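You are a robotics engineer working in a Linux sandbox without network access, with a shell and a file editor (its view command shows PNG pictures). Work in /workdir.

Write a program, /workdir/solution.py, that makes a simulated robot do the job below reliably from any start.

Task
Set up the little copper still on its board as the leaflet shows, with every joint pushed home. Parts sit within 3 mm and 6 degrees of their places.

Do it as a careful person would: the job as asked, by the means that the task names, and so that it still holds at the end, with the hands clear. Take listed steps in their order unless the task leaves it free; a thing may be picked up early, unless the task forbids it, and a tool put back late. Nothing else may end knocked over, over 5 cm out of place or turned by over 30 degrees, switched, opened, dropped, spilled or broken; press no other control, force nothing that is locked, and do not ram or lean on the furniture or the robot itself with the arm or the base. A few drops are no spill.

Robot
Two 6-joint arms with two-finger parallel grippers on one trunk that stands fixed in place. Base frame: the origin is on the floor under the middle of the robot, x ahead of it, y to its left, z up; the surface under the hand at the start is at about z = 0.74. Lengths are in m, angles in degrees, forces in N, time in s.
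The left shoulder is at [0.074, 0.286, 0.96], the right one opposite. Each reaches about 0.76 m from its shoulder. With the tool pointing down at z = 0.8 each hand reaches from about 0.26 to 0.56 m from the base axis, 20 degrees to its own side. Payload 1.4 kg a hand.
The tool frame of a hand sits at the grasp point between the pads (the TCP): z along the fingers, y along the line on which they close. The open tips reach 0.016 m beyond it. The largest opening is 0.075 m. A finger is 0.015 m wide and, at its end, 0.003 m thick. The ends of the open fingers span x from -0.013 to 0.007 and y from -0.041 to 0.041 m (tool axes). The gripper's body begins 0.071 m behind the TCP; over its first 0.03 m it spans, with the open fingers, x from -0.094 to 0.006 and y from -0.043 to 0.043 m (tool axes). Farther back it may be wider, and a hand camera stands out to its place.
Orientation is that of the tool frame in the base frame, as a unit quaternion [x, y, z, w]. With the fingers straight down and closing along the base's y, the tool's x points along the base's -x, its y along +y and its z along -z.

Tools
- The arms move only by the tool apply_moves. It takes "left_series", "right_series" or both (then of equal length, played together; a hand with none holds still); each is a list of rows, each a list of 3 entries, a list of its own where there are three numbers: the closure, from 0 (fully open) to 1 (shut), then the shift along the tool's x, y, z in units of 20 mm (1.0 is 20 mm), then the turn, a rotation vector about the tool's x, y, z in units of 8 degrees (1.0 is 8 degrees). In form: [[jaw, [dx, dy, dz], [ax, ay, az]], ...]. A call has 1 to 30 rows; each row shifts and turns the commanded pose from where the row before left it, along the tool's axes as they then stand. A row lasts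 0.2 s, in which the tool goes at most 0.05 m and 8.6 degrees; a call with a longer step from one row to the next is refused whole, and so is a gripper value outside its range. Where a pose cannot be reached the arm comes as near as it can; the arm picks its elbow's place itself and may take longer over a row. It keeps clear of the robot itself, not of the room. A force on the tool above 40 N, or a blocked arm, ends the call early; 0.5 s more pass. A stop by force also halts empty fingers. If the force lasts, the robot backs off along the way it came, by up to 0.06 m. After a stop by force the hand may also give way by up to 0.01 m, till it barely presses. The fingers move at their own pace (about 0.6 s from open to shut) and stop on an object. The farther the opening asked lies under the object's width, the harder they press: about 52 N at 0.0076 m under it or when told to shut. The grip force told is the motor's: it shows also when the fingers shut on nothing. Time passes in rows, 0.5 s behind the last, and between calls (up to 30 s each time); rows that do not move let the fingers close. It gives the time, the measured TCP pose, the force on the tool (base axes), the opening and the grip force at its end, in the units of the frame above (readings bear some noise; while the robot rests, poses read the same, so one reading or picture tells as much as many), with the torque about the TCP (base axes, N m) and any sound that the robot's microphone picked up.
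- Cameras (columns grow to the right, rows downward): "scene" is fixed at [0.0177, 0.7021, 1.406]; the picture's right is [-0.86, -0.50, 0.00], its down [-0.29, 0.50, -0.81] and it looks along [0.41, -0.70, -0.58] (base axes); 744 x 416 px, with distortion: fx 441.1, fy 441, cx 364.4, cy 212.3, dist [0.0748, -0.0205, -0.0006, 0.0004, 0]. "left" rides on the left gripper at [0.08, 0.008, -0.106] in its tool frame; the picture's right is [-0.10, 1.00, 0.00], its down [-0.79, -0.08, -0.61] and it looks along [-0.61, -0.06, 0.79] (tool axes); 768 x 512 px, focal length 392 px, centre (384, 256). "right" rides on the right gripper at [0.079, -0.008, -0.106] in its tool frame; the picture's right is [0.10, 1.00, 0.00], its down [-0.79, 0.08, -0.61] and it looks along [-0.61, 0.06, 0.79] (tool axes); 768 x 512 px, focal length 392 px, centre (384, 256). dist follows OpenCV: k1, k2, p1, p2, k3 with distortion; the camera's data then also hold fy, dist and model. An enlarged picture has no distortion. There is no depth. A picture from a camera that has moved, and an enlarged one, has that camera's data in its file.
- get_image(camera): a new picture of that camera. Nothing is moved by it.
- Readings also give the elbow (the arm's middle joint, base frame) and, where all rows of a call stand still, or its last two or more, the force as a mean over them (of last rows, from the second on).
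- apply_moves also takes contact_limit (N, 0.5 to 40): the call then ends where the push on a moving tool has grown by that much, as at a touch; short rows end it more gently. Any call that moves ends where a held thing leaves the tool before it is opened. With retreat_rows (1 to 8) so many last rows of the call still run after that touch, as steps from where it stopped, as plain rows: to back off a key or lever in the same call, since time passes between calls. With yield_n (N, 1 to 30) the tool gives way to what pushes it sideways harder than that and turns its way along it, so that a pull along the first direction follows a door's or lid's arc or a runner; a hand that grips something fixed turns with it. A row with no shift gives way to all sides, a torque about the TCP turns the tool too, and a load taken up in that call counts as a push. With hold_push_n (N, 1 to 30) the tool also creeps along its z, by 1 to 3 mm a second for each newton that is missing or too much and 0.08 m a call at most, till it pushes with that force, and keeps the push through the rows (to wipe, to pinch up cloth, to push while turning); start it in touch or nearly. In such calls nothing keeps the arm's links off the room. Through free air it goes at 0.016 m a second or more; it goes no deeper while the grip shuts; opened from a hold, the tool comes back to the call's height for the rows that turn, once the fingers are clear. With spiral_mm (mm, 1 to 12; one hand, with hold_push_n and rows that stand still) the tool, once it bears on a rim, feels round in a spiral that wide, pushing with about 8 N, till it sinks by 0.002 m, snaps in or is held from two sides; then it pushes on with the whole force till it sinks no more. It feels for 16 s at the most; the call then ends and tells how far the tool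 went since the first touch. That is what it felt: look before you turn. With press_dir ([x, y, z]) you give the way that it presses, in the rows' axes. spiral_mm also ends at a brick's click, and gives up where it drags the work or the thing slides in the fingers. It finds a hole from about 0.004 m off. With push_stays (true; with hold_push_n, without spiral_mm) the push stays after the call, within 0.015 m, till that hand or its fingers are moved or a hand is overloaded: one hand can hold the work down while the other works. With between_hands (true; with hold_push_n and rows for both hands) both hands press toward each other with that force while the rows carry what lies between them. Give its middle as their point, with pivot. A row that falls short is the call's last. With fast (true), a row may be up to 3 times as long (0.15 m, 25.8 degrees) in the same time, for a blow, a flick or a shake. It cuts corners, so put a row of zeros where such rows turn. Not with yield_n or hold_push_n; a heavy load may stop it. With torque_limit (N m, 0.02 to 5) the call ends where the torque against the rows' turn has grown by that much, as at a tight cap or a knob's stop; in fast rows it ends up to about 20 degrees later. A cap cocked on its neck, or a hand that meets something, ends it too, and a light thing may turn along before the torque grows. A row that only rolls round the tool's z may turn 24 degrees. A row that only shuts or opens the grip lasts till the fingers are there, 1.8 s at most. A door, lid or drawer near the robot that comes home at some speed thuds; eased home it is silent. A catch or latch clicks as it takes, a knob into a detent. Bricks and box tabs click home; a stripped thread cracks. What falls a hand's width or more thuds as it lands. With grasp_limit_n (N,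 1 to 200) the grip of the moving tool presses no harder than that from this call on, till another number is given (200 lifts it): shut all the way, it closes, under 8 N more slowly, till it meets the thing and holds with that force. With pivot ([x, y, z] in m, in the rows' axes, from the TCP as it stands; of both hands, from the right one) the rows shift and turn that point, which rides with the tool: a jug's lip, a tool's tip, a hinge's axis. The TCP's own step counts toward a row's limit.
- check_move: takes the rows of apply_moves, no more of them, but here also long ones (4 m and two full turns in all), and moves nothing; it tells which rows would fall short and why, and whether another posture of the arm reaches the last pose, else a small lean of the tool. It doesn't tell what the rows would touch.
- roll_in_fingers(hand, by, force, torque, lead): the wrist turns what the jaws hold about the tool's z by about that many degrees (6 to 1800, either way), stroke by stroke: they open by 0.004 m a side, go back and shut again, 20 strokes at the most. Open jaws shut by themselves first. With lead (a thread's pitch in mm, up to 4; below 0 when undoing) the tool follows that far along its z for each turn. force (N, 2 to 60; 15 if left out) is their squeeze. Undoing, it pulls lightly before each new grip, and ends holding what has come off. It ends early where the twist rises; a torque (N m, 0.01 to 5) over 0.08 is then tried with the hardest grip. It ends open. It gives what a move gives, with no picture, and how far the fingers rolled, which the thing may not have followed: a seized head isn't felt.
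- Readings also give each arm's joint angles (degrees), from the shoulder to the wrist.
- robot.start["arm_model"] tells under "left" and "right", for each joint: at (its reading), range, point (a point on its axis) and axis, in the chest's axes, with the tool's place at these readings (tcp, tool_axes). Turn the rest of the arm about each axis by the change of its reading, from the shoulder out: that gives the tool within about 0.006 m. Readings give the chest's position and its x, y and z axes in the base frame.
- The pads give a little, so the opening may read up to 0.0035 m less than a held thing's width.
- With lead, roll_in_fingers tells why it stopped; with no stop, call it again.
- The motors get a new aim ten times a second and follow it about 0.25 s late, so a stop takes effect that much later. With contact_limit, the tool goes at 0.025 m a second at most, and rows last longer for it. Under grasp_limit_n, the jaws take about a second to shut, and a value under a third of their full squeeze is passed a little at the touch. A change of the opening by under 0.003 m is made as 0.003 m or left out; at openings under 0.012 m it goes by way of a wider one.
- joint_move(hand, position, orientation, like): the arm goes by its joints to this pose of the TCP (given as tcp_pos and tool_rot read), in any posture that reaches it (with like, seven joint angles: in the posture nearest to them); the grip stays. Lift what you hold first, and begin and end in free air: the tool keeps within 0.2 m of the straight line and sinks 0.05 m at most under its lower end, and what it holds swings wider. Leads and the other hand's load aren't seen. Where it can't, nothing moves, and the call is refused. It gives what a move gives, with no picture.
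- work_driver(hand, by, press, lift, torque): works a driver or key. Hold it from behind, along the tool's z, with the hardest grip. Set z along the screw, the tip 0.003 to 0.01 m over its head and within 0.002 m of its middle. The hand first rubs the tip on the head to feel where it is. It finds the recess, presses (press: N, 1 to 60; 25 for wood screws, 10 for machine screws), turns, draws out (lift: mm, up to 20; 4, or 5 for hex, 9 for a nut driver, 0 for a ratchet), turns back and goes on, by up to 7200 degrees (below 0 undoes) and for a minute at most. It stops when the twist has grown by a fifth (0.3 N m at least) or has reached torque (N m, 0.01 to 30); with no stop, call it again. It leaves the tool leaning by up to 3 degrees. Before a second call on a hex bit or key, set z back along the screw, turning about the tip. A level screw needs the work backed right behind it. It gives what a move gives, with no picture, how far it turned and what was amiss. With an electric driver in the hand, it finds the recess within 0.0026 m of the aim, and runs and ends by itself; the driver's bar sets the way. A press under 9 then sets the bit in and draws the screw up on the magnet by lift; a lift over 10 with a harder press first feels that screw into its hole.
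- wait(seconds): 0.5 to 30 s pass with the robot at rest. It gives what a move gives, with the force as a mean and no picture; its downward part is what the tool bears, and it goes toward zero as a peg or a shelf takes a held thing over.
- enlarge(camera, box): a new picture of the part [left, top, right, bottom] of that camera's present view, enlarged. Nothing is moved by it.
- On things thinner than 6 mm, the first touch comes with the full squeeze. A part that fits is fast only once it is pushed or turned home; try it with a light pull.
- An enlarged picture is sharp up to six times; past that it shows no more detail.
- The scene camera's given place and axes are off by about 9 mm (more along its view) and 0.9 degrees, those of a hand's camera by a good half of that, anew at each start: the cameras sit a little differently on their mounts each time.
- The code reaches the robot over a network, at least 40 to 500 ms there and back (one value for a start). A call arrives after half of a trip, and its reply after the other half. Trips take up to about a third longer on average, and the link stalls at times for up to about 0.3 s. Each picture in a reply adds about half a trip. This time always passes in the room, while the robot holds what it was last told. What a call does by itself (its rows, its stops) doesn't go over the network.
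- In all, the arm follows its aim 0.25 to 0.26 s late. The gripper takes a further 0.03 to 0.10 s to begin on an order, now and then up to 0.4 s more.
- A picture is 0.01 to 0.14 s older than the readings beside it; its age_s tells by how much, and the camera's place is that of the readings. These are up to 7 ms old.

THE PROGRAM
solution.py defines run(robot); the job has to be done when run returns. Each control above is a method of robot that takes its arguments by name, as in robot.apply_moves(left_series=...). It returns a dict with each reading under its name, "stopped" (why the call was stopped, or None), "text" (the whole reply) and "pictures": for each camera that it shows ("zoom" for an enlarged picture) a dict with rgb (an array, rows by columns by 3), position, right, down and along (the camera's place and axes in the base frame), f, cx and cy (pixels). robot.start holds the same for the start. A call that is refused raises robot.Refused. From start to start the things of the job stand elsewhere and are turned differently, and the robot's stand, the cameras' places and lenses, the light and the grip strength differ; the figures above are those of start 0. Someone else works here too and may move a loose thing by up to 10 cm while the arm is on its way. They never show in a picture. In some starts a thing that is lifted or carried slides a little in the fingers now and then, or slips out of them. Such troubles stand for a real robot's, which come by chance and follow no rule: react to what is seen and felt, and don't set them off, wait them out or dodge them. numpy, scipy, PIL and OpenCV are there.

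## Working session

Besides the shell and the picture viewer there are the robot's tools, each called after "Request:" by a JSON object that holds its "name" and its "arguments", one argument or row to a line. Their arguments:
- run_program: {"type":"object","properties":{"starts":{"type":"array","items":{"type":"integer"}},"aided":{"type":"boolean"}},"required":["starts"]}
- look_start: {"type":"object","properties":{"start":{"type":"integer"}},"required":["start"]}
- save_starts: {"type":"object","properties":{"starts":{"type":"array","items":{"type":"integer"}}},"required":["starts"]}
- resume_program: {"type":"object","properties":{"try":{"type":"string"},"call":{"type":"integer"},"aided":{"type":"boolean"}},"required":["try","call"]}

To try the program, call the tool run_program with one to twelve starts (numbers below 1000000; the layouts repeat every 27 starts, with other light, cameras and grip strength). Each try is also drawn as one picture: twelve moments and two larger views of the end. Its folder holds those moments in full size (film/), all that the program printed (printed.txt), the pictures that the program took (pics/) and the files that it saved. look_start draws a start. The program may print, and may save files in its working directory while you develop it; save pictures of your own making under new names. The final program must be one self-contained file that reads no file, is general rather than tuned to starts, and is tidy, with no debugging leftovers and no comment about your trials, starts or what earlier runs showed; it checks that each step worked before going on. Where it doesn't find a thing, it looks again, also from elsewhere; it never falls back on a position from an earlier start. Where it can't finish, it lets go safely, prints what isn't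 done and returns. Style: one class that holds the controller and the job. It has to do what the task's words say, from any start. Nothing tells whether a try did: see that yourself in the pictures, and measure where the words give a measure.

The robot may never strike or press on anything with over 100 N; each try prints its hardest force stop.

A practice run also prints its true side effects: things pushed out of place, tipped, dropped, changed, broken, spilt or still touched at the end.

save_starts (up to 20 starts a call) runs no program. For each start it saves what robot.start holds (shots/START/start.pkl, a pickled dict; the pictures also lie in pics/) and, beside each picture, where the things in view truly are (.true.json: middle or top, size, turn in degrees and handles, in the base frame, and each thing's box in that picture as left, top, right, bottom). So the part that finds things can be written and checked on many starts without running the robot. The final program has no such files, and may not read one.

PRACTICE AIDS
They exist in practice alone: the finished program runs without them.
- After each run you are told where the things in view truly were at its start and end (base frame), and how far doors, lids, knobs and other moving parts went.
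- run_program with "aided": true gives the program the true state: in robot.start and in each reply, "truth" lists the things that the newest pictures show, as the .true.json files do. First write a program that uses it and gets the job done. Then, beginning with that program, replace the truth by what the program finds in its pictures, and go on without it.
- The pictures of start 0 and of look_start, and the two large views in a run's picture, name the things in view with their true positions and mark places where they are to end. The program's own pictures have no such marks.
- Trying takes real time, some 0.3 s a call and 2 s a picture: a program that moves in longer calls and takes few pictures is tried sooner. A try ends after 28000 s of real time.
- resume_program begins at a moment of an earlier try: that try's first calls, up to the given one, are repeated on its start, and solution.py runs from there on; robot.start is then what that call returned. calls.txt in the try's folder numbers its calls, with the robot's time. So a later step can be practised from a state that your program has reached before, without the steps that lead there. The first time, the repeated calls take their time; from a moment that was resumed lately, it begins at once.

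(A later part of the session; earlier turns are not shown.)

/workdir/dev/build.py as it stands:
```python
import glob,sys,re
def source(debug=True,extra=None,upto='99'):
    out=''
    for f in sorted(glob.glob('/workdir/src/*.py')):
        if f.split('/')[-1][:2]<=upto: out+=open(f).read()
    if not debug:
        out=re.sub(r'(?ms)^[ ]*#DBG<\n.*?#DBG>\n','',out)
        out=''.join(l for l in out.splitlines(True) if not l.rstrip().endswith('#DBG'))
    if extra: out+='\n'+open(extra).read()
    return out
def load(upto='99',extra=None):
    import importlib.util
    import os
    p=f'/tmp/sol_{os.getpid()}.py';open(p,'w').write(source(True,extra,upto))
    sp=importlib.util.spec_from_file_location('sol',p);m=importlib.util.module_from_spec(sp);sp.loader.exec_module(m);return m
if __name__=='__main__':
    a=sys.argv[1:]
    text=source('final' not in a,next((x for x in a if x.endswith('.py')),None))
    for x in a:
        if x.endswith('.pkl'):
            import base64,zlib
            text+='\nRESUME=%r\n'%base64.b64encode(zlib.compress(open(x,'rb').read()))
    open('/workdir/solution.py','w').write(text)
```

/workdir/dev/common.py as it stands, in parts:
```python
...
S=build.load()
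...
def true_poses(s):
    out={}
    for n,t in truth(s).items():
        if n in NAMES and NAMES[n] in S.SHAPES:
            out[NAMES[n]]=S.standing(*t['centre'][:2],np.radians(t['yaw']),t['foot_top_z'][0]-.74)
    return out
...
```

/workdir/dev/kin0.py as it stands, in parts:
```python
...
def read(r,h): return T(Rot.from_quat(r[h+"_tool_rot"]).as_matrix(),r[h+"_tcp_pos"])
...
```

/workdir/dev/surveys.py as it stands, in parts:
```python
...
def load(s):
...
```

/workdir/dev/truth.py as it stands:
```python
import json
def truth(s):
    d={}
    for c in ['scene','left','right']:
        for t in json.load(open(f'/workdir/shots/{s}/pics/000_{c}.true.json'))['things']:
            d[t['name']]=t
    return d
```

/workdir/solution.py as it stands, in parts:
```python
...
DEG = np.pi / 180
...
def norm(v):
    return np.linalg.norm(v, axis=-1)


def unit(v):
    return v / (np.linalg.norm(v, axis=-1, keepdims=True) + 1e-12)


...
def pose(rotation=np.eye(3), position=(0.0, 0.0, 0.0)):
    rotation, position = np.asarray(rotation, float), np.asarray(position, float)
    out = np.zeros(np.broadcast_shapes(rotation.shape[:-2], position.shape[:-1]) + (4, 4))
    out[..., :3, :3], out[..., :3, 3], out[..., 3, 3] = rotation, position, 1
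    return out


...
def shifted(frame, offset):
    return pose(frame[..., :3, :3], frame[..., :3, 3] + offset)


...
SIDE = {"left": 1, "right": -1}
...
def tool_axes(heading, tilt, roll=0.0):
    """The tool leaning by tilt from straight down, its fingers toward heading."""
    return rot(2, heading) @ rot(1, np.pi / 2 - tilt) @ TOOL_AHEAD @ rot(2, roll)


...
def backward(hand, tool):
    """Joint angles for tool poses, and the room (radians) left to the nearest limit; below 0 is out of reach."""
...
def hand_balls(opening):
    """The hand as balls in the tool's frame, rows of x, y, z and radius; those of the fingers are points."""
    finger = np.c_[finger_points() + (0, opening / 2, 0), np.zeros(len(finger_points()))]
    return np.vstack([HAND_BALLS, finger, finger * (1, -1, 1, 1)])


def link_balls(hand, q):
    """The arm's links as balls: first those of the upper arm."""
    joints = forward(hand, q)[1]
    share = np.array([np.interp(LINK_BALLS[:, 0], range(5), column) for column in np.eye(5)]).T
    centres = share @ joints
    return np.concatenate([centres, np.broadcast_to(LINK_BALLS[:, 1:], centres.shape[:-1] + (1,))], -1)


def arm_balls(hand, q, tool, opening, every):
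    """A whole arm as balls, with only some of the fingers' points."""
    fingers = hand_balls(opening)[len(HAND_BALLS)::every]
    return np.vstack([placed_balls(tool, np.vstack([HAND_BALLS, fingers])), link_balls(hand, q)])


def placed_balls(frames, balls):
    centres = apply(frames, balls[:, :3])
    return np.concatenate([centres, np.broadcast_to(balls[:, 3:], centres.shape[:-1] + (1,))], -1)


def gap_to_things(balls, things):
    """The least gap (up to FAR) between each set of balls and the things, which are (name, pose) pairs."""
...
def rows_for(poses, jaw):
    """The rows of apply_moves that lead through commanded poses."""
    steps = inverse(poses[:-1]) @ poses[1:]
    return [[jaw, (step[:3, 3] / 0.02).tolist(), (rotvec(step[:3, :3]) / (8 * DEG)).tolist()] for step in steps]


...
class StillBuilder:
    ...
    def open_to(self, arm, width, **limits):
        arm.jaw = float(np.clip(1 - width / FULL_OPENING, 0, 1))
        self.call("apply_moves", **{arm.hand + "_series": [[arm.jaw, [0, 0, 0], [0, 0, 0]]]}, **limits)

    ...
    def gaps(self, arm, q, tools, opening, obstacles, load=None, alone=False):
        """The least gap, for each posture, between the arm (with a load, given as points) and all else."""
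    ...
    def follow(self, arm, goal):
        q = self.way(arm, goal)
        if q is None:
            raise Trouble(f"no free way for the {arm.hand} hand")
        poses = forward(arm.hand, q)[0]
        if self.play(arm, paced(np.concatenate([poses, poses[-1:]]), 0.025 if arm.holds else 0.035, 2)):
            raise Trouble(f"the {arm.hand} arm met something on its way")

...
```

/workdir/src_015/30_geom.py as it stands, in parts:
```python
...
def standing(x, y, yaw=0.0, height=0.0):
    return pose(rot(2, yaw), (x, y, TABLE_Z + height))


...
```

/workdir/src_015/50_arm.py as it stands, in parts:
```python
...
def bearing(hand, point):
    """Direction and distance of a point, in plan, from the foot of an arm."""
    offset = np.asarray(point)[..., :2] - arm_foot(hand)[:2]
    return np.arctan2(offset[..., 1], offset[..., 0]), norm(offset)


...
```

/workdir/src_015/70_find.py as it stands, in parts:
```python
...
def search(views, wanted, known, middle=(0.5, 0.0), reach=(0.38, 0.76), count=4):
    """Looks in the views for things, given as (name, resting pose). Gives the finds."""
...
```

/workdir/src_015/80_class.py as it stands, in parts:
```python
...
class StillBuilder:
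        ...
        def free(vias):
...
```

```bash
cd /workdir; sed -n '1093,1200p' runs/015_start8/log.txt | sed -E 's/ +/ /g; s/\[ /[/g' | cut -c1-230 | head -90
```

```text
[1531 2452s] plan neck right hand cost 10.12 grasp [0. 0. 46.] w 12 pad [-3. -0.07 12. ] tilt 1 q [-25. 48. 87. 42. 88. -17.] -> [7. 39. 63. 70. 85. 50.] goal [0.51 -0.16 0.92] lean 98
[1536 2467s] look 243 ['right'] pipe:403/0.98 neck:676/0.60
[1536 2467s] right surprise [0.31 -1.34 -0.29] [-0.05 -0.04 -0.12] F [-0.4 0. 0.8] w 28.0
[1541 2473s] look 244 ['right'] pipe:208/0.99 neck:715/0.75
[1541 2473s] right surprise [0.21 -0.32 0.91] [-0.03 0.04 -0.03] F [-4. 0.9 0.6] w 28.0
[1547 2480s] gripped neck width 10.8 of 12.0 [-0.08 -3.41 0.64 -28.35 -3.64 2.18]
[1549 2482s] look 245 ['right'] pipe:280/0.96 neck:442/0.93
[1549 2482s] right surprise [-0.14 0.07 -0.16] [-0.02 0.02 0.03] F [-0.6 0.2 -2.8] w 10.8
[1549 2482s] grip change [0.34 -0.89 0.04] [0.07 0.76 -0.64] sd [0.15 0.07 0.98] [1.53 0.34 0.12] TRUE(1549) neck rel [-187.28 482.23] z [27. 44.] tilt 90 yaw -180.0 est [-190.33 483.7 ] lean 92.2
[1549 2482s] on the pads [-3. -0.07 12. ] -> [-2.57 -0.82 12.75]
[1549 2482s] plan neck right hand cost 8.82 grasp [0. 0. 46.] w 12 pad [-2.57 -0.82 12.75] tilt 4 q [-25. 42. 90. 43. 88. -17.] -> [12. -7. 108. 63. 89. 92.] goal [0.39 -0.17 1. ] lean 106
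[1552 2490s] look 246 ['right'] pipe:413/0.93 bloc:182/0.92 neck:442/0.91
[1552 2490s] right surprise [0.14 -0.61 -0.23] [-0.1 0.05 0. ] F [-0.2 0. -1. ] w 10.8
[1552 2490s] grip change [0.05 0.03 0.13] [0.33 -0.01 -0.09] sd [0.15 0.08 0.87] [1.28 0.36 0.11] TRUE(1552) neck rel [-71.75 230.77] z [230. 265.] tilt 105 yaw 110.0 est [-75.19 230.27] lean 105.9
[1556 2501s] look 247 ['left'] pipe:561/0.93 bloc:161/0.91 neck:376/0.62
[1556 2501s] left surprise [1.73 0.43 0.72] [0.17 -0.34 0.2 ] F [1.1 4.1 1.4] w 28.0
[1559 2504s] look 248 ['left'] pipe:587/0.93 bloc:156/0.91 neck:396/0.69
[1559 2504s] left surprise [-0.72 -0.45 -0.89] [0.05 0.11 -0.3 ] F [0.3 -2.2 -2.7] w 28.0
[1564 2511s] gripped neck width 11.0 of 12.0 [0.34 -0.59 -0.05 3.82 -0.19 0.76]
[1567 2514s] look 249 ['left'] pipe:600/0.94 bloc:119/0.94 neck:245/0.68
[1567 2514s] left surprise [0.13 -0.06 -0.22] [0. -0.01 -0.08] F [0.6 -1.4 -0.4] w 11.0
[1567 2514s] grip change [-0.12 -0.32 -0.1 ] [-0.2 -0.17 -0.19] sd [1.1 0.54 1.44] [0.72 0.51 0.35] TRUE(1567) neck rel [-72.5 229.57] z [230. 265.] tilt 105 yaw 110.0 est [-73.95 229.95] lean 104.8
[1567 2514s] plan neck left seat cost 2.33 grasp [46. 0. 38.96] w 12 pad [-5.65 -0.53 -0.63] tilt 85 q [73. 32. 115. -51. 134. -86.] -> [48. -20. 145. 2. 103. 33.] goal [0.34 0.05 0.9 ] lean 0
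[1567 2514s] TROUBLE advance no free way for the left hand
[1567 2514s] plan neck left seat cost 4.33 grasp [46. 0. 38.96] w 12 pad [-5.65 -0.53 -0.63] tilt 85 q [73. 32. 115. -51. 134. -86.] -> [48. -20. 145. 2. 103. 33.] goal [0.34 0.05 0.9 ] lean 0
[1567 2514s] TROUBLE advance no free way for the left hand
[1568 2521s] plan neck left seat cost 6.33 grasp [46. 0. 38.96] w 12 pad [-5.65 -0.53 -0.63] tilt 85 q [73. 32. 115. -52. 134. -86.] -> [48. -20. 145. 2. 103. 33.] goal [0.34 0.05 0.9 ] lean 0
[1577 2545s] look 250 ['right', 'left'] stan:42/0.89 pipe:606/0.97 tub:1517/0.87 dome:2088/0.70 boil:618/0.81 neck:2159/0.67 worm:1726/0.84
[1577 2545s] right surprise [0.64 -0.65 -0.58] [-0.02 -0.04 -0.11] F [0.1 -0.3 0.7] w 0.0
[1577 2545s] left surprise [0.5 0.75 -0.37] [0.01 0.04 0.04] F [0.7 -1.2 0.2] w 11.0
[1577 2545s] grip change [1.33 -0.41 -0.82] [0.49 0.33 0.12] sd [0.13 0.28 0.23] [0.38 0.08 0.19] TRUE(1577) neck rel [0.97 0.22] z [190. 264.] tilt 0 yaw 166.0 est [-0.36 -0.28] lean 0.5
[1577 2545s] line up neck h 36 miss [1.02 0.4 1.08] [0.19 -0.46 0.35]
[1586 2552s] look 251 ['right', 'left'] stan:42/0.93 pipe:451/0.98 tub:1945/0.86 dome:1669/0.71 boil:430/0.81 neck:2295/0.70 worm:1537/0.78
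[1586 2552s] right surprise [0.57 0.25 -0.37] [0.03 0.04 0.01] F [0.4 -0.5 1.1] w 0.0
[1586 2552s] left surprise [-0.34 -0.79 -0.17] [0.03 0.05 -0.22] F [0.5 -1.1 0. ] w 11.0
[1586 2552s] grip change [0.16 -0.09 0.06] [0.16 0.02 -0.11] sd [0.11 0.2 0.16] [0.27 0.08 0.14] TRUE(1586) neck rel [0.75 1.2 ] z [172. 245.] tilt 0 yaw 167.0 est [-0.41 0.3 ] lean 0.3
[1586 2552s] line up neck h 16 miss [0.85 0.64 0.07] [0.15 -0.21 0.13]
[1590 2560s] touch off [1.77 -0.59 0.29] [-0.13 -0.4 -0.01] [-1.6 0.8 2.4]
[1591 2561s] pressed [-2.33 1.44 5.36] [4.6 -3.5 7.3]
[1594 2563s] LATCH before pull 0 [-1.5 1.4 0. ] TRUE(1594) neck rel [-7.95 3.3 ] z [159. 232.] tilt 0 yaw 166.0 est [-9.51 1.74] lean 2.3 TRUE(1594) dome rel [-70.31 2.24] z [126. 197.] tilt 7 yaw -172.0 est [-67.16 -0.74] lean 0.
[1595 2564s] LATCH pull 0 [0.36 -0.96 0.02] [-0.8 1.4 1. ]
[1596 2565s] LATCH pull 1 [-1.03 1.29 0.29] [-1.4 1.5 3.5]
[1597 2567s] LATCH pull 2 [-0.25 0.3 0.1 ] [-1.7 1.3 5.2]
[1598 2567s] LATCH after pull 0 [-0.25 0.3 0.1 ] TRUE(1598) neck rel [-6.52 1.57] z [163. 236.] tilt 0 yaw 166.0 est [-7.56 0.99] lean 2.0 TRUE(1598) dome rel [-69.11 1.49] z [127. 194.] tilt 5 yaw -172.0 est [-67.16 -0.74] lean 0
[1600 2570s] pressed [-5.53 3.3 9.69] [7.8 -8.4 15.7]
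[1603 2572s] LATCH before pull 16 [-3.7 1.8 3.3] TRUE(1603) neck rel [-18.74 10.04] z [159. 235.] tilt 4 yaw 166.0 est [-20.18 10.6 ] lean 8.1 TRUE(1603) dome rel [-79.9 8.24] z [126. 203.] tilt 12 yaw -172.0 est [-67.16 -0.74] le
[1604 2573s] LATCH pull 0 [-3.3 1.57 0.11] [-0.4 2. 0.6]
[1605 2575s] LATCH pull 1 [-2.68 1.71 0.21] [-1.1 2.8 1.1]
[1606 2576s] LATCH pull 2 [-2.64 1.59 0.03] [-2.3 3.3 1.9]
[1607 2576s] LATCH after pull 16 [-2.64 1.59 0.03] TRUE(1607) neck rel [-15.14 7.79] z [161. 236.] tilt 5 yaw 166.0 est [-17.27 8. ] lean 6.9 TRUE(1607) dome rel [-75.1 5.24] z [124. 205.] tilt 14 yaw -172.0 est [-67.16 -0.74] lea
[1608 2578s] call apply_moves {'contact_limit': 8} stopped: stopped in row 8 (left hand): the force on the tool changed by as much as was asked; the commanded pose now li | 
[1609 2580s] call apply_moves {'contact_limit': 8} stopped: stopped in row 6 (left hand): the force on the tool changed by as much as was asked; the commanded pose now li | 
[1610 2582s] call apply_moves {'contact_limit': 8} stopped: stopped in row 7 (left hand): the force on the tool changed by as much as was asked; the commanded pose now li | 
[1611 2583s] pressed [-5.36 3.86 5.95] [1.2 -1.1 3.6]
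[1615 2585s] in hand neck 0.22/760 0.33/724 0.27/854 0.29/714 0.27/723 0.40/694 0.37/669 0.22/756 0.24/773 [8.2 0.64 0.29 1.65 12.69 -1.07]
[1617 2585s] look 252 ['right', 'left'] stan:46/0.00 pipe:64/0.97 tub:2015/0.14 dome:1519/0.09 boil:212/0.09 neck:2336/0.12 worm:1734/0.20
[1617 2585s] right surprise [0.73 0.19 -0.38] [-0.1 -0.01 -0.01] F [0.4 -1.5 0.9] w 0.0
[1617 2585s] left surprise [-3.08 -0.94 0.16] [0.05 -0.39 0.28] F [-2.6 1.7 3.9] w 10.8
[1617 2585s] grip change [1.61 -0.28 -0.07] [0.17 2.25 1.3 ] sd [0.34 0.39 0.52] [0.62 0.21 0.75] TRUE(1617) neck rel [-27.36 16.26] z [162. 238.] tilt 9 yaw 167.0 est [-26.37 17.58] lean 10.4
[1617 2585s] TROUBLE advance the dome is not where it was
[1619 2594s] TROUBLE put_down no free way for the left hand
[1620 2604s] call apply_moves {} stopped: | left hand out of reach, approached as far as the arm can: row 18 (row 18: joint 3 at its end (1 is at the shoulder); short by 0.006 m and 0.0 degrees)
[1621 2605s] call apply_moves {} stopped: | left hand out of reach, approached as far as the arm can: row 2 (row 2: joint 3 at its end (1 is at the shoulder); short by 0.01 m and 0.0 degrees)
[1622 2606s] call apply_moves {} stopped: | left hand out of reach, approached as far as the arm can: row 1 (row 1: the arm would meet the robot's body; short by 0.003 m and 0.0 degrees)
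[1623 2606s] call apply_moves {} stopped: | left hand out of reach, approached as far as the arm can: row 1 (row 1: the arm would meet the robot's body; short by 0.004 m and 0.0 degrees)
[1623 2606s] TROUBLE put_down the left hand did not get to its place
[1625 2610s] in hand neck 0.08/244 0.25/347 0.36/288 0.31/332 0.16/331 0.44/300 0.27/315 0.19/262 0.31/157 [9.66 13.4 -1.85 -16.04 26.83 1.21]
[1625 2610s] look 253 ['left'] boar:165/0.58 furn:29/0.95 neck:300/0.54
[1625 2610s] left surprise [-0.17 -0.5 0.71] [-0.06 -0.02 -0.04] F [0.1 0. 1.3] w 10.8
[1625 2610s] grip change [-0.33 0.71 0.1 ] [-0.37 0.32 0.95] sd [1.13 0.33 2.03] [0.28 0.27 0.62] TRUE(1625) neck rel [-72.98 -306.27] z [37. 117.] tilt 11 yaw 166.0 est [-85.92 -311.78] lean 23.1
[1626 2614s] call apply_moves {'contact_limit': 12} stopped: stopped in row 7 (left hand): the force on the tool passed its limit at 45 N (the readings are from after the | 
[1627 2615s] call apply_moves {} stopped: stopped in row 3 (left hand): the force on the tool passed its limit at 50 N (the readings are from after the | 
[1628 2616s] call apply_moves {} stopped: stopped in row 3 (left hand): the force on the tool passed its limit at 56 N (the readings are from after the | left hand out of reach, approached as far as the arm can: row 3 (row 3: join
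[1629 2617s] call apply_moves {} stopped: | left hand out of reach, approached as far as the arm can: row 2 (row 2: joint 4 at its end (1 is at the shoulder); short by 0.007 m and 2.0 degrees)
[1629 2617s] TROUBLE put_down the left hand did not get to its place
[1630 2620s] call apply_moves {} stopped: | left hand out of reach, approached as far as the arm can: row 14 (row 14: joint 4 at its end (1 is at the shoulder); short by 0.022 m and 1.0 degrees)
[1631 2621s] call apply_moves {} stopped: | left hand out of reach, approached as far as the arm can: row 2 (row 2: joint 4 at its end (1 is at the shoulder); short by 0.013 m and 1.0 degrees)
[1632 2622s] call apply_moves {} stopped: | left hand out of reach, approached as far as the arm can: row 2 (row 2: joint 4 at its end (1 is at the shoulder); short by 0.012 m and 1.0 degrees)
[1633 2623s] call apply_moves {} stopped: | left hand out of reach, approached as far as the arm can: row 2 (row 2: joint 4 at its end (1 is at the shoulder); short by 0.012 m and 1.0 degrees)
[1633 2623s] TROUBLE put_down the left hand did not get to its place
[1635 2636s] call apply_moves {} stopped: | left hand out of reach, approached as far as the arm can: row 24 (row 24: the arm would meet the robot's body; short by 0.008 m and 1.0 degrees)
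[1636 2636s] call apply_moves {} stopped: | left hand out of reach, approached as far as the arm can: row 1 (row 1: the arm would meet the robot's body; short by 0.017 m and 0.0 degrees)
[1637 2637s] call apply_moves {} stopped: | left hand out of reach, approached as far as the arm can: row 1 (row 1: the arm would meet the robot's body; short by 0.005 m and 0.0 degrees)
[1638 2638s] call apply_moves {} stopped: | left hand out of reach, approached as far as the arm can: row 1 (row 1: the arm would meet the robot's body; short by 0.004 m and 0.0 degrees)
[1639 2639s] call apply_moves {} stopped: | left hand out of reach, approached as far as the arm can: row 1 (row 1: the arm would meet the robot's body; short by 0.005 m and 0.0 degrees)
[1639 2639s] TROUBLE put_down the left hand did not get to its place
[1640 2642s] call apply_moves {} stopped: stopped in row 14 (left hand): the arm was blocked (forearm on something outside); the commanded pose is now t | the left forearm leant on something, up to 40 N / hardest press of base, tr
[1640 2642s] TROUBLE put_down the left arm met something on its way
[1641 2646s] call apply_moves {} stopped: | left hand out of reach, approached as far as the arm can: row 15 (row 15: the arm would meet the robot's body; short by 0.012 m and 0.0 degrees) / the left forearm leant on something, up
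[1642 2647s] call apply_moves {} stopped: | left hand out of reach, approached as far as the arm can: row 1 (row 1: the arm would meet the robot's body; short by 0.003 m and 0.0 degrees) / hardest press of base, trunk or arm so fa
```

```bash
cd /workdir; cat > dev/x_guard.py <<'EOF'

def run(robot):
    B = StillBuilder(robot)
    rng = np.random.default_rng(1)
    L, R = B.arms["left"], B.arms["right"]
    B.searching = True
    for a in (L, R):
        B.open_to(a, 0.028)
        B.follow(a, np.array([-25, -10, 80, 70, 90, 0]) * DEG)
    out = []
    def probe(kind, series):
        try:
            r = robot.check_move(**{h + "_series": rows_for(np.array([B.arms[h].command, *p]), B.arms[h].jaw) for h, p in series.items()})
            text = r["text"]
        except robot.Refused as e:
            text = "REFUSED " + str(e)
        out.append((kind, series, text))
        if len(out) % 150 in (1, 2): print(kind, text[:400])
    def sample(hand, lo, hi):
        while True:
            t = pose(tool_axes(SIDE[hand] * rng.uniform(-2.2, 0.8), rng.uniform(-0.3, 1.8), rng.uniform(-2, 2)), rng.uniform(lo, hi))
            q, room = backward(hand, t)
            if room > 6 * DEG and abs(q[0]) < 100 * DEG:
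                return t, q
    n = 0
    while n < 700:
        tr, qr = sample("right", (0.28, -0.2, 0.84), (0.52, 0.2, 1.0))
        tl, ql = sample("left", tr[:3, 3] - 0.16, tr[:3, 3] + 0.16)
        bl, br = arm_balls("left", ql, tl, 0.028, 1), arm_balls("right", qr, tr, 0.028, 1)
        d = norm(bl[:, None, :3] - br[:, :3]) - bl[:, None, 3] - br[:, 3]
        if not 0.05 < d.min() < 0.06:
            continue
        i, j = np.unravel_index(d.argmin(), d.shape)
        u = unit(br[j, :3] - bl[i, :3])
        way = shifted(tl, np.outer(np.r_[-0.08, np.arange(27) * 0.0025], u))
        if backward("left", way)[1].min() < 2 * DEG:
            continue
        n += 1
        probe("arms", {"left": np.array([L.command, *way]), "right": np.array([tr] * 29)})
    n = 0
    while n < 500:
        hand = ["left", "right"][n % 2]
        lo, hi = np.array([0.2, -0.6, 0.76]), np.array([0.4, 0.6, 1.0])
        t, q = sample(hand, lo, hi)
        if t[1, 3] * SIDE[hand] < -0.15: continue
        u = unit(np.array([-1, rng.uniform(-.5, .5), rng.uniform(-1, 0.3)]))
        way = shifted(t, np.outer(np.arange(29) * 0.004, u))
        qs, room = backward(hand, way)
        ok = np.cumprod(room > 1 * DEG) > 0
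        if ok.sum() < 10: continue
        way, qs = way[ok], qs[ok]
        g = B.gaps(B.arms[hand], qs, way, 0.028, B.bulk, alone=True)
        balls = np.concatenate([placed_balls(way, hand_balls(0.028)), link_balls(hand, qs)[:, 5:]], 1)
        g2 = gap_to_things(balls, B.bulk)
        if g2[0] < 0.029 or (g2.min() > 0.02 and rng.random() < 0.8): continue
        n += 1
        probe("body", {hand: way})
    pickle.dump(out, open("probe.pkl", "wb"))
EOF
python3 dev/build.py dev/x_guard.py && python3 -c "import ast;ast.parse(open('/workdir/solution.py').read())"
```

```text
(no output)
```

Request:
{"name": "run_program", "arguments": {
  "starts": [2],
  "aided": true
}}

```text
start 2: the program ran to its end; ended at 277 s after 1204 calls; force stops 0; side effects: none; picture: runs/016_start2/film.png
truly, at the start (base frame, m): still board middle [0.429, -0.044, 0.754], turned 26.0 degrees; spirit burner middle [0.192, 0.384, 0.758], turned 124.0 degrees; iron furnace middle [0.251, 0.216, 0.766], turned 37.0 degrees; copper boiler middle [0.418, 0.151, 0.778], turned -85.0 degrees; herb sieve middle [0.413, 0.439, 0.756], turned -144.0 degrees; copper dome middle [0.434, 0.329, 0.77], turned 86.0 degrees; tasting cup middle [0.341, -0.503, 0.761], turned -117.0 degrees; tub stand middle [0.312, -0.233, 0.772], turned -157.0 degrees; cooling tub middle [0.533, -0.266, 0.778], turned -39.0 degrees; copper worm middle [0.201, -0.502, 0.781], turned 132.0 degrees; swan neck middle [0.5, -0.411, 0.782], turned 146.0 degrees; thermometer middle [0.206, -0.407, 0.752], turned -35.0 degrees; thermometer holder middle [0.28, -0.475, 0.749], turned -90.0 degrees; pipe holder middle [0.501, -0.412, 0.759], turned 146.0 degrees
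truly, at the end (base frame, m): still board middle [0.429, -0.044, 0.754], turned 26.0 degrees; spirit burner middle [0.192, 0.384, 0.758], turned 124.0 degrees; iron furnace middle [0.251, 0.216, 0.766], turned 37.0 degrees; copper boiler middle [0.418, 0.151, 0.778], turned -85.0 degrees; herb sieve middle [0.413, 0.439, 0.756], turned -144.0 degrees; copper dome middle [0.434, 0.329, 0.77], turned 86.0 degrees; tasting cup middle [0.341, -0.503, 0.761], turned -117.0 degrees; cooling tub middle [0.533, -0.266, 0.778], turned -39.0 degrees; copper worm middle [0.201, -0.502, 0.781], turned 132.0 degrees; swan neck middle [0.5, -0.411, 0.782], turned 146.0 degrees; thermometer middle [0.206, -0.407, 0.752], turned -35.0 degrees; thermometer holder middle [0.28, -0.475, 0.749], turned -90.0 degrees; pipe holder middle [0.501, -0.412, 0.759], turned 146.0 degrees
arms every row is in reach
arms every row is in reach
arms every row is in reach
arms left hand would fall short: row 26, 27, 28, 29 (row 26: the arm would meet the other arm; short by 0.004 m and 0.0 degrees; another posture of the arm reaches the last pose)
arms every row is in reach
arms every row is in reach
arms every row is in reach
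arms left hand would fall short: row 23, 24, 25, 26, 27, 28, 29 (row 23: the arm would meet the other arm; short by 0.004 m and 0.0 degrees; another posture of the arm reaches the last pose)
arms every row is in reach
arms left hand would fall short: row 2, 29 (row 2: joint 3 at its end (1 is at the shoulder); short by 0.219 m and 61.0 degrees; another posture of the arm reaches the last pose)
body left hand would fall short: row 22, 23, 24, 25, 26, 27, 28, 29 (row 22: the arm would meet the robot's body; short by 0.005 m and 0.0 degrees; no clear posture reaches the last pose from here; it does with the tool turned by [11.0, 2.0, 10.0] degrees about the base axes)
body every row is in reach
body left hand would fall short: row 29 (row 29: the arm would meet the robot's body; short by 0.007 m and 0.0 degrees; no clear posture reaches the last pose from here; it does with the tool turned by [-10.0, 11.0, -2.0] degrees about the base axes)
body right hand would fall short: row 23, 24, 25, 26, 27, 28, 29 (row 23: the arm would meet the robot's body; short by 0.005 m and 0.0 degrees; no clear posture reaches the last pose from here; it does with the tool turned by [-1.0, 8.0, 13.0] degrees about the base axes)
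body left hand would fall short: row 14, 15, 16, 17, 18, 19, 20, 21, 22, 23, 24, 25, 26, 27, 28, 29 (row 14: the arm would meet the robot's body; short by 0.005 m and 0.0 degrees; no clear posture reaches the last pose from here)
body right hand would fall short: row 28, 29 (row 28: the arm would meet the robot's body; short by 0.005 m and 0.0 degrees; no clear posture reaches the last pose from here; it does with the tool turned by [-12.0, 9.0, 1.0] degrees about the base axes)
```

```bash
cd /workdir/dev; cat > t_guard.py <<'EOF'
from common import *
import re
out=pickle.load(open('../runs/016_start2/probe.pkl','rb'))
nH=len(S.HAND_BALLS);nF=len(S.hand_balls(0.028))-nH
def label(i):
    if i<16: return 'palm'
    if i==16: return 'crank'
    if i<19: return 'motor'
    if i<23: return 'stalk'
    if i<25: return 'cam'
    if i<nH+nF: return 'finger'
    k=i-nH-nF
    return 'upper' if k<6 else 'fore' if k<11 else 'wrist'
res=[];free=[]
for kind,series,text in out:
    if kind!='arms': continue
    m=re.search(r'left hand would fall short: row ([\d, ]+) \(row (\d+): ([^;]*);',text)
    if 'right hand' in text: continue
    tr=series['right'][0];br=S.arm_balls('right',S.backward('right',tr)[0],tr,0.028,1)
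    def g(k):
        tl=series['left'][k];bl=S.arm_balls('left',S.backward('left',tl)[0],tl,0.028,1)
        d=S.norm(bl[:,None,:3]-br[:,:3])-bl[:,None,3]-br[:,3];i,j=np.unravel_index(d.argmin(),d.shape)
        return d.min()*1000,tuple(sorted((label(i),label(j))))
    if m and 'other arm' in m[3] and int(m[2])>3: res.append(g(int(m[2])-2))
    elif 'every row' in text: free.append(g(28))
print(len(res),len(free))
import collections
by=collections.defaultdict(list)
for d,l in res: by[l].append(d)
fr=collections.Counter(l for d,l in free)
for l,v in sorted(by.items(),key=lambda kv:-len(kv[1])): print(l,len(v),'free',fr[l],np.percentile(v,[0,50,90,100]).round())
print(collections.Counter(re.findall(r'row \d+: ([^;]*);',' '.join(t for k,s,t in out))))
print([t[:150] for k,s,t in out if k=='arms' and re.search(r'\(row [123]: the arm would',t)].__len__())
EOF
python3 t_guard.py
```

```text
75 502
('finger', 'wrist') 43 free 10 [-17.  -3.   2.   4.]
('palm', 'wrist') 10 free 11 [-12.  -5.  -3.  -2.]
('finger', 'fore') 5 free 5 [-7.  4.  5.  6.]
('fore', 'wrist') 4 free 6 [-3.  2.  4.  5.]
('cam', 'fore') 4 free 5 [-4. -1.  5.  7.]
('fore', 'palm') 2 free 0 [ 5. 22. 35. 38.]
('cam', 'wrist') 2 free 24 [-5. -5. -5. -5.]
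('wrist', 'wrist') 2 free 11 [-5. -3. -2. -1.]
('finger', 'upper') 1 free 0 [-6. -6. -6. -6.]
('upper', 'wrist') 1 free 3 [23. 23. 23. 23.]
('crank', 'wrist') 1 free 1 [-7. -7. -7. -7.]
Counter({"the arm would meet the robot's body": 337, 'the arm would meet the other arm': 78, 'joint 4 at its end (1 is at the shoulder)': 8, 'joint 6 at its end (1 is at the shoulder)': 4, 'joint 3 at its end (1 is at the shoulder)': 2, 'joint 4, 6 at its end (1 is at the shoulder)': 2})
110
```

```bash
cd /workdir/dev; cat > t_guard2.py <<'EOF'
from common import *
exec(open('t_guard.py').read().split("res=[]")[0].split("out=pickle")[1].split('\n',1)[1])
tape,start,pics=pickle.load(open('../runs/015_start2/tape.pkl','rb'))
last={}
for i,(c,a,r) in enumerate(tape[:830]):
    for h in ('left','right'):
        if r.get(h+'_tcp_pos') is not None: last[h]=(np.delete(r[h+'_joint angles'],2)*S.DEG,S.pose(S.Rotation.from_quat(r[h+'_tool_rot']).as_matrix(),r[h+'_tcp_pos']),r[h+'_gripper_width'])
    if i>=803 and c=='apply_moves':
        bl,br=(S.arm_balls(h,last[h][0],last[h][1],last[h][2],1) for h in('left','right'))
        d=S.norm(bl[:,None,:3]-br[:,:3])-bl[:,None,3]-br[:,3];a,b=np.unravel_index(d.argmin(),d.shape)
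        print(i+1,'%.0f'%(d.min()*1000),label(a),label(b),(last['left'][0]/S.DEG).round(),(last['right'][0]/S.DEG).round(),last['left'][1][:3,3],last['right'][1][:3,3],'meet' in r['text'])
EOF
python3 t_guard2.py
```

```text
805 27 finger finger [13. 56. 79. 75. 52. 53.] [ 53.  26. 113.   6.  90.   5.] [0.36 0.1  0.83] [0.32 0.06 0.83] False
806 28 cam crank [13. 57. 79. 75. 52. 53.] [ 53.  26. 113.   6.  90.   5.] [0.36 0.1  0.83] [0.32 0.06 0.83] False
807 28 cam palm [13. 57. 79. 75. 52. 53.] [ 53.  26. 113.   6.  90.   5.] [0.36 0.1  0.83] [0.32 0.06 0.83] False
809 28 cam palm [13. 57. 79. 75. 52. 53.] [ 53.  26. 114.   5.  89.   5.] [0.36 0.1  0.83] [0.32 0.06 0.83] False
810 16 cam finger [13. 57. 79. 75. 52. 53.] [ 52.  20. 110.  15.  89.   5.] [0.36 0.1  0.83] [0.32 0.05 0.87] False
812 -17 palm wrist [ 50.  36.  59.  75. 110. -60.] [ 52.  20. 110.  14.  89.   5.] [0.41 0.02 0.99] [0.32 0.05 0.88] True
813 -17 palm wrist [ 50.  36.  59.  75. 110. -60.] [ 52.  20. 110.  14.  89.   5.] [0.41 0.02 0.99] [0.32 0.05 0.88] True
814 -14 palm wrist [ 52.  38.  58.  76. 113. -64.] [ 52.  20. 110.  14.  89.   5.] [0.41 0.01 0.99] [0.32 0.05 0.88] True
815 -14 palm wrist [ 52.  38.  58.  76. 113. -64.] [ 52.  20. 110.  14.  89.   5.] [0.41 0.01 0.99] [0.32 0.05 0.88] True
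816 -14 palm wrist [ 52.  38.  58.  76. 113. -64.] [ 52.  20. 110.  14.  89.   5.] [0.41 0.01 0.99] [0.32 0.05 0.88] True
817 -12 wrist fore [ 52.  38.  58.  76. 113. -64.] [ 52.  18. 111.  16.  89.   4.] [0.41 0.01 0.99] [0.32 0.05 0.88] True
818 -18 palm wrist [ 52.  41.  43.  87. 113. -65.] [ 52.  18. 111.  15.  89.   4.] [0.41 0.01 1.04] [0.32 0.05 0.88] False
819 -13 palm wrist [ 54.  43.  43.  87. 117. -72.] [ 52.  18. 111.  15.  89.   4.] [ 0.41 -0.    1.02] [0.32 0.05 0.88] True
820 -12 palm wrist [ 54.  43.  43.  87. 117. -72.] [ 52.  18. 111.  15.  89.   4.] [ 0.41 -0.    1.03] [0.32 0.05 0.88] True
821 -12 palm wrist [ 54.  43.  43.  87. 117. -72.] [ 52.  18. 111.  15.  89.   4.] [ 0.41 -0.    1.03] [0.32 0.05 0.88] True
822 -12 palm wrist [ 54.  43.  43.  87. 117. -72.] [ 52.  18. 111.  15.  89.   4.] [ 0.41 -0.    1.03] [0.32 0.05 0.88] True
823 -11 wrist fore [ 54.  43.  43.  87. 117. -72.] [ 52.  11. 113.  20.  88.   4.] [ 0.41 -0.    1.03] [0.31 0.03 0.91] True
824 -10 wrist fore [ 54.  43.  42.  88. 117. -72.] [ 52.  11. 113.  20.  88.   4.] [0.41 0.   1.03] [0.31 0.03 0.91] False
825 -10 motor wrist [ 54.  43.  42.  88. 117. -72.] [ 52.   7. 113.  24.  88.   4.] [0.41 0.   1.03] [0.3  0.02 0.93] False
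826 -10 motor wrist [ 54.  43.  41.  89. 117. -72.] [ 52.   7. 113.  24.  88.   4.] [0.41 0.   1.04] [0.3  0.02 0.93] False
827 -12 motor wrist [ 54.  43.  41.  89. 117. -72.] [ 52.   7. 113.  25.  88.   4.] [0.41 0.   1.04] [0.3  0.02 0.93] False
828 -12 motor wrist [ 54.  43.  41.  89. 117. -72.] [ 52.   7. 113.  25.  88.   4.] [0.41 0.   1.04] [0.3  0.02 0.93] True
829 -13 motor wrist [ 54.  43.  41.  89. 117. -72.] [ 52.   6. 113.  25.  88.   4.] [0.41 0.   1.04] [0.3  0.02 0.93] True
830 -13 motor wrist [ 54.  43.  41.  89. 117. -72.] [ 52.   6. 113.  25.  88.   4.] [0.41 0.   1.04] [0.3  0.02 0.93] True
```

```bash
cd /workdir/dev; cat > t_guard3.py <<'EOF'
from common import *
import re,collections
exec(open('t_guard.py').read().split("res=[]")[0].split("out=pickle")[1].split('\n',1)[1])
out=pickle.load(open('../runs/016_start2/probe.pkl','rb'))
plat=[('platform',S.standing(0,0))]
S.FAR=0.1
rows=[]
for kind,series,text in out:
    if kind!='body': continue
    (hand,way),=series.items()
    m=re.search(r'would fall short: row ([\d, ]+) \(row (\d+): ([^;]*);',text)
    if m and 'body' in m[3]: k=int(m[2])-1;hit=True
    elif 'every' in text: k=len(way)-1;hit=False
    else: continue
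    if hit and k>0: k-=1
    elif hit: hit=None
    q=S.backward(hand,way[k])[0];b=S.arm_balls(hand,q,way[k],0.028,1)
    g=S.gap_to_things(b[:,None],plat);g[nH+nF:nH+nF+5]=1
    own=S.norm(b[:nH+nF,None,:3]-b[nH+nF:nH+nF+6,:3])-b[:nH+nF,None,3]-b[nH+nF:nH+nF+6,3]
    i=g.argmin()
    rows.append((hit,g.min()*1000,label(i),b[i,:3]*(1,S.SIDE[hand],1),own.min()*1000,q/S.DEG))
by=collections.defaultdict(list)
for r in rows: by[r[0],r[2]].append(r[1])
for l,v in sorted(by.items(),key=str): print(l,len(v),np.percentile(v,[0,10,50,90,100]).round())
for r in sorted([r for r in rows if r[0]],key=lambda r:-r[1])[:25]: print('%.0f'%r[1],r[2],(r[3]*1000).round(),'own %.0f'%r[4],r[5].round())
EOF
python3 t_guard3.py
```

```text
(False, 'cam') 107 [-23. -10.  12.  48.  99.]
(False, 'finger') 99 [ 1.  5. 23. 85. 98.]
(False, 'fore') 2 [ 1. 11. 48. 85. 94.]
(False, 'motor') 4 [-14. -10.   9.  56.  72.]
(False, 'palm') 52 [ -4.   0.  55. 100. 100.]
(False, 'wrist') 5 [-8. -4.  2.  5.  5.]
(None, 'finger') 1 [54. 54. 54. 54. 54.]
(True, 'cam') 75 [-26. -15.  -9.  -2.  60.]
(True, 'crank') 1 [-10. -10. -10. -10. -10.]
(True, 'finger') 108 [-2.  1.  3. 27. 81.]
(True, 'fore') 1 [-9. -9. -9. -9. -9.]
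(True, 'palm') 36 [-13.  -7.  -3.  45. 100.]
(True, 'stalk') 1 [1. 1. 1. 1. 1.]
(True, 'wrist') 4 [-17. -16. -14. -12. -11.]
100 palm [  56.   62. 1006.] own 35 [102. -18. 131.  59. 139. -21.]
100 palm [ 247.  224. 1077.] own -7 [ 21. -46. 137.  55.  70.   2.]
100 palm [ 217.  281. 1052.] own -20 [ 18. -37. 131.  84.  92.  -4.]
81 finger [199. 418. 939.] own -9 [-65. -31. 136.  59.  57. -15.]
65 finger [149. 164. 922.] own -14 [100.   4. 130.  80. 138.  39.]
60 finger [144. 291. 917.] own 0 [-13. -36. 140.  75.  91.  54.]
60 cam [130. 261. 939.] own -1 [-17. -63. 164.  20.  54.  22.]
59 finger [219. 310. 917.] own -6 [  3. -23. 149.  34.  90.  19.]
52 finger [214. 288. 905.] own -7 [  8. -23. 139.  54.  91.  15.]
50 palm [226. 292. 927.] own -4 [-25. -12. 154.  27.  26.  19.]
46 finger [196. 301. 903.] own -12 [ 67. -41. 156.  65. 135. -18.]
42 finger [204. 352. 900.] own -18 [-23. -28. 139.  59.  78. -18.]
39 palm [215. 367. 916.] own -5 [-20.  -9. 145.  38.  84.  16.]
37 finger [197. 164. 894.] own -6 [ 34. -20. 144.  38.  83.  -2.]
33 finger [165. 265. 891.] own -29 [ 30. -45. 148.  61.  97. -21.]
32 finger [194. 280. 888.] own -4 [  12.  -54.  155.   60.   82. -108.]
29 finger [191. 238. 886.] own -22 [ 13.  -9. 145.  42.  86. -12.]
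26 finger [166. 267. 884.] own -5 [ 22. -37. 147.  65.  80. -39.]
26 finger [173.  88. 883.] own 17 [ 99.  -2. 143.  33. 145. -11.]
22 finger [161. 264. 879.] own -2 [ -5. -21. 144.  69.  88.  42.]
21 finger [183. 206. 878.] own -11 [ 68.  -1. 137.  57. 124.   1.]
21 finger [163. 301. 879.] own -21 [ 17. -46. 151.  60.  98. -25.]
21 finger [183. 125. 878.] own -11 [ 92.  -5. 153.  29. 150.  -2.]
20 finger [182. 438. 877.] own 11 [-56. -47. 163.  29.  64. -36.]
19 finger [179. 203. 877.] own -12 [ 72. -64. 164.  55. 133. 103.]
```

```bash
cd /workdir; grep -nE "=====|TROUBLE|released|REFOUND|stopped: [a-z]| plan |gripped|pads|grip change|later" runs/015_start16/log.txt | sed -E 's/ +/ /g; s/\[ /[/g' | cut -c1-260 | head -14; echo; grep -nE "=====|TROUBLE|released|REFOUND|stopped: [a-z]| plan |gripped|pads|grip change|later|bulk" runs/015_start12/log.txt | sed -E 's/ +/ /g; s/\[ /[/g' | cut -c1-200 | grep -v "grip change" | head -20
```

```text
13:[50 92s] later {'cup': 0.1, 'burner': 0.6, 'stand': inf, 'furnace': 0.2, 'tub': 0.3, 'boiler': 0.9, 'worm': 0.6, 'sieve': 0.3, 'dome': 0.9, 'thermometer': 0.3}
14:[50 92s] ===== stand (resume at call 50)
15:[50 92s] plan stand right table cost 6.12 grasp [-30. -5. 61.] w 32 pad [-3. 0. 6.] tilt 60 q [26. 70. 53. -3. 103. 8.] -> [-12. 21. 158. -60. 79. -7.] goal [0.42 -0.32 0.74] lean 0
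20:[60 137s] gripped stand width 31.6 of 32.0 [4.76 2.79 6.22 15.43 -28.95 0.64]
21:[61 139s] TROUBLE advance the stand slipped out of the right hand
104:[182 470s] TROUBLE advance the stand is nowhere to be seen
143:[236 663s] call apply_moves {} stopped: stopped in row 11 (right hand): the held thing left the tool; the commanded pose is now the measured one | heard: thud, thud
144:[236 663s] TROUBLE advance the right arm met something on its way
235:[368 1047s] TROUBLE advance the stand is nowhere to be seen
326:[492 1388s] TROUBLE advance the stand is nowhere to be seen
401:[598 1705s] TROUBLE advance the stand is nowhere to be seen
492:[728 2057s] TROUBLE advance the stand is nowhere to be seen
567:[828 2379s] TROUBLE advance the stand is nowhere to be seen
654:[947 2723s] REFOUND stand [895.38 -589.89 771.39] lean 90 TRUE(947) stand rel [90.15 -533.65] z [-741. -677.] tilt 180 yaw 23.0 est [493.86 -519.94] lean 90.2

10:[50 97s] bulk leaflet 0.54 [0.78 0.08] -94
11:[50 97s] bulk bottles 0.40 [0.82 -0.57] 0
13:[50 97s] later {'cup': 0.1, 'burner': inf, 'stand': 0.3, 'furnace': 0.2, 'tub': 0.3, 'boiler': 0.9, 'worm': 0.6, 'sieve': 0.2, 'dome': 0.7, 'thermometer': 0.3}
14:[50 97s] ===== cup (resume at call 50)
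15:[50 97s] plan cup right seat cost 0.34 grasp [0. 0. 36.] w 40 pad [-6. 0. -0.] tilt 30 q [-9. 30. 119. -0. 87. -6.] -> [24. 60. 58. 30. 87. -5.] goal [0.59 -0.05 0.76] lean 0
20:[65 149s] gripped cup width 37.1 of 40.5 [0.67 0.26 0.94 -1.72 -2.54 0.55]
24:[67 151s] on the pads [-6. 0. -0.] -> [-4.97 0.19 -0.37]
25:[67 151s] plan cup right seat cost 0.28 grasp [0. 0. 36.] w 40 pad [-4.97 0.19 -0.37] tilt 30 q [-9. 25. 117. 7. 87. -6.] -> [24. 60. 60. 28. 87. -5.] goal [0.59 -0.05 0.76] lean 0
57:[121 211s] released off [-0.34 0.39 0.25] [0.09 -0.06 -0.26] TRUE(121) cup rel [65.01 -0.13] z [18. 60.] tilt 0 yaw -46.0 est [64.64 0.35] lean 0.1
58:[121 211s] ===== burner (resume at call 121)
59:[121 211s] TROUBLE advance no grasp takes the burner to its place
76:[151 264s] REFOUND burner [754.18 378.21 739.98] lean 0 TRUE(151) burner rel [229.54 430.06] z [0. 35.] tilt 0 yaw 133.0 est [233.47 430.86] lean 0.0
77:[151 264s] TROUBLE advance no grasp takes the burner to its place
94:[176 308s] REFOUND burner [754.29 379.86 739.98] lean 0 TRUE(176) burner rel [229.54 430.06] z [0. 35.] tilt 0 yaw 133.0 est [233.62 432.43] lean 0.0
95:[176 308s] TROUBLE advance no grasp takes the burner to its place
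112:[203 358s] REFOUND burner [754.95 377.71 758.22] lean 177 TRUE(203) burner rel [229.54 430.06] z [0. 35.] tilt 0 yaw 133.0 est [235.25 430.6 ] lean 177.2
113:[203 358s] plan burner left hand cost 23.28 grasp [0. 0. 7.] w 44 pad [-3. 0. 15.] tilt 53 q [-9. 80. 38. 9. 80. -9.] -> [12. 32. 99. -4. 42. 75.] goal [0.52 0.04 0.95] lean 95
116:[206 373s] TROUBLE advance the burner is not where it was
133:[231 417s] REFOUND burner [754.73 379.51 737.78] lean 0 TRUE(231) burner rel [229.54 430.06] z [0. 35.] tilt 0 yaw 133.0 est [234.27 432.04] lean 0.1
134:[231 417s] TROUBLE advance no grasp takes the burner to its place
```

View /workdir/runs/015_start16/film.png

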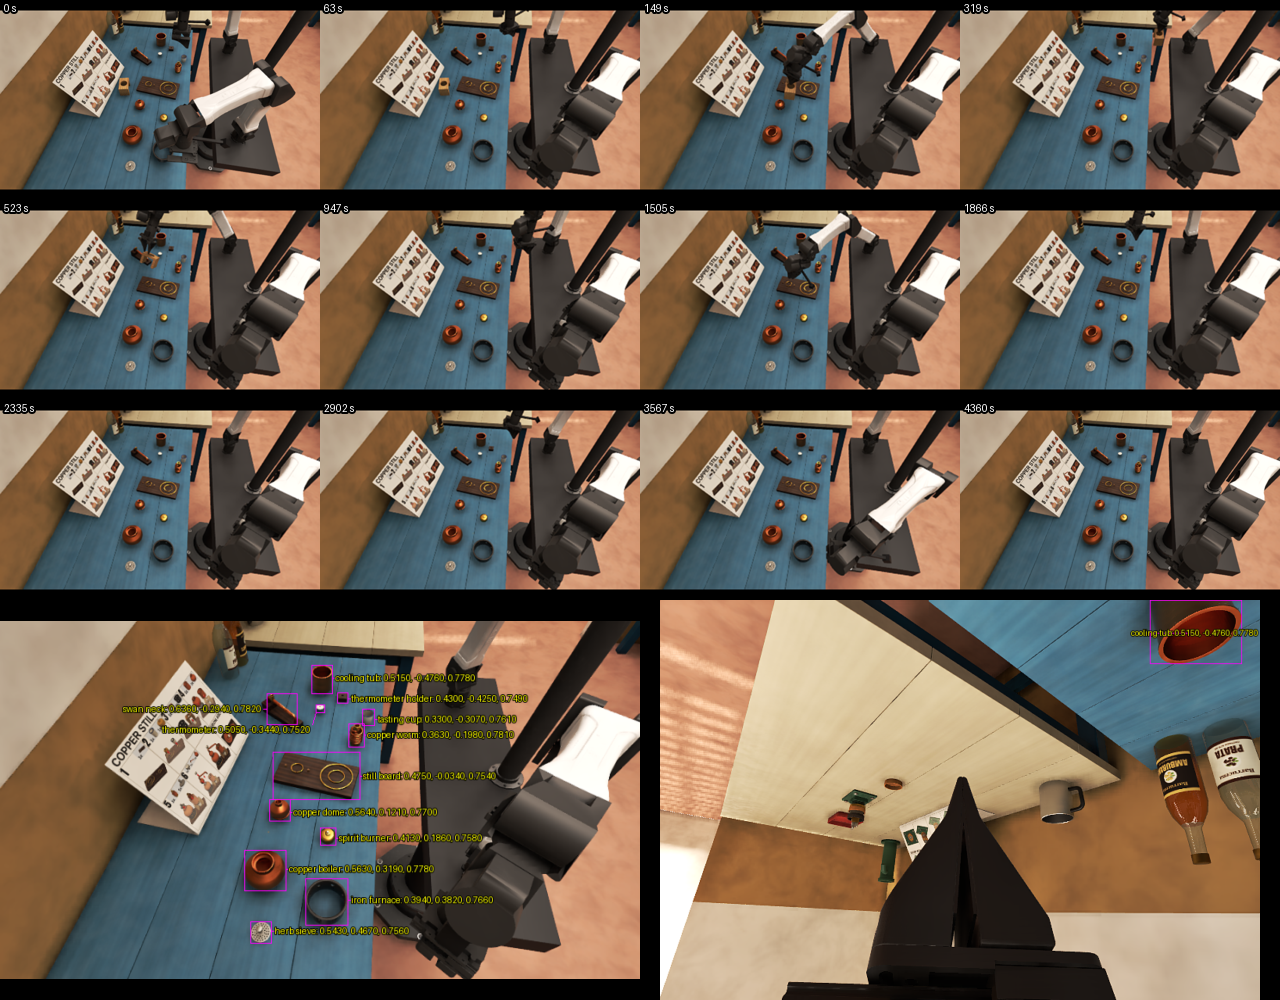

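```bash
cd /workdir/dev; cat t_plan.py; cat > /tmp/a.py <<'EOF'
import sys;sys.path.insert(0,'/workdir/dev')
from common import *
rows=[]
for s in range(20):
    P=true_poses(s)
    for n,f in P.items():
        if n in S.PARTS or n=='board':
            d=min(S.bearing(h,f[:3,3])[1] for h in S.SIDE);rows.append((round(float(d),3),s,n,f[:2,3].round(3)))
rows.sort(key=lambda r:-r[0])
for r in rows[:22]: print(r)
print(rows[-6:])
EOF
python3 /tmp/a.py
```

```text
from common import *
S.D.quiet=True
def scene(s):
    B=S.StillBuilder(Fake(s));T=true_poses(s);B.searching=False
    if os.path.exists('/workdir/dev/T%d.pkl'%s): T=pickle.load(open('/workdir/dev/T%d.pkl'%s,'rb'))
    B.things={n:S.on_table(M) for n,M in T.items() if n in S.PARTS or n in S.FIXTURES};B.bulk+=[('leaflet',T['leaflet'])] if 'leaflet' in T else []
    return B
def route(B,n,show=False):
    out=[];t=time.time()
    S.dbg_plan=lambda B,name,best:out.append('%s%s%.1f'%(best.arm.hand[0],{'seat':'','table':'T','hand':'H'}[best.to],best.cost)+('(%.0f)'%(S.lean_of(best.goal)/S.DEG) if best.to!='seat' else ''))
    for k in range(5):
        p=B.plan(n,n in B.barred)
        if p is None: out.append('FAIL');break
        B.things[n]=S.on_table(p.goal)
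        if n in B.barred: B.barred.remove(n);break
        if p.to!='table': break
    return '>'.join(out)+(' [%.0fs]'%(time.time()-t) if time.time()-t>4 else '')
if __name__=='__main__':
  for s in map(int,sys.argv[1:]):
    B=scene(s);line=[]
    t=time.time();B.barred=B.barred_parts();line.append('barred %s %.0fs'%(B.barred,time.time()-t))
    for n in list(B.barred): line.append(n[:4]+' '+route(B,n))
    for n in S.PARTS:
        if n in B.things: line.append(n[:4]+' '+route(B,n))
        B.things[n]=S.on_table(B.seat_of(n))
    print(s,'; '.join(line),flush=True)
(0.719, 6, 'thermometer', array([ 0.74, -0.07]))
(0.69, 16, 'stand', array([0.68, 0.01]))
(0.685, 12, 'burner', array([0.74, 0.39]))
(0.631, 3, 'worm', array([ 0.67, -0.47]))
(0.631, 10, 'stand', array([ 0.61, -0.61]))
(0.63, 19, 'tub', array([ 0.69, -0.32]))
(0.628, 0, 'worm', array([ 0.68, -0.39]))
(0.616, 11, 'worm', array([ 0.61, -0.57]))
(0.607, 12, 'stand', array([ 0.66, -0.24]))
(0.599, 6, 'stand', array([0.61, 0.07]))
(0.594, 3, 'dome', array([0.59, 0.03]))
(0.591, 6, 'sieve', array([0.61, 0.52]))
(0.591, 15, 'tub', array([ 0.61, -0.07]))
(0.59, 13, 'cup', array([ 0.65, -0.31]))
(0.587, 8, 'tub', array([ 0.64, -0.37]))
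(0.582, 18, 'tub', array([0.58, 0.04]))
(0.576, 16, 'neck', array([ 0.64, -0.29]))
(0.573, 4, 'stand', array([ 0.63, -0.31]))
(0.573, 10, 'boiler', array([0.62, 0.18]))
(0.572, 18, 'cup', array([ 0.6 , -0.47]))
(0.569, 4, 'burner', array([ 0.55, -0.01]))
(0.565, 1, 'tub', array([ 0.56, -0.04]))
[(0.178, 5, 'stand', array([ 0.24, -0.3 ])), (0.178, 5, 'thermometer', array([ 0.2, -0.2])), (0.167, 14, 'dome', array([0.21, 0.23])), (0.157, 8, 'worm', array([ 0.19, -0.39])), (0.156, 2, 'burner', array([0.19, 0.38])), (0.15, 14, 'sieve', array([0.2 , 0.35]))]
```

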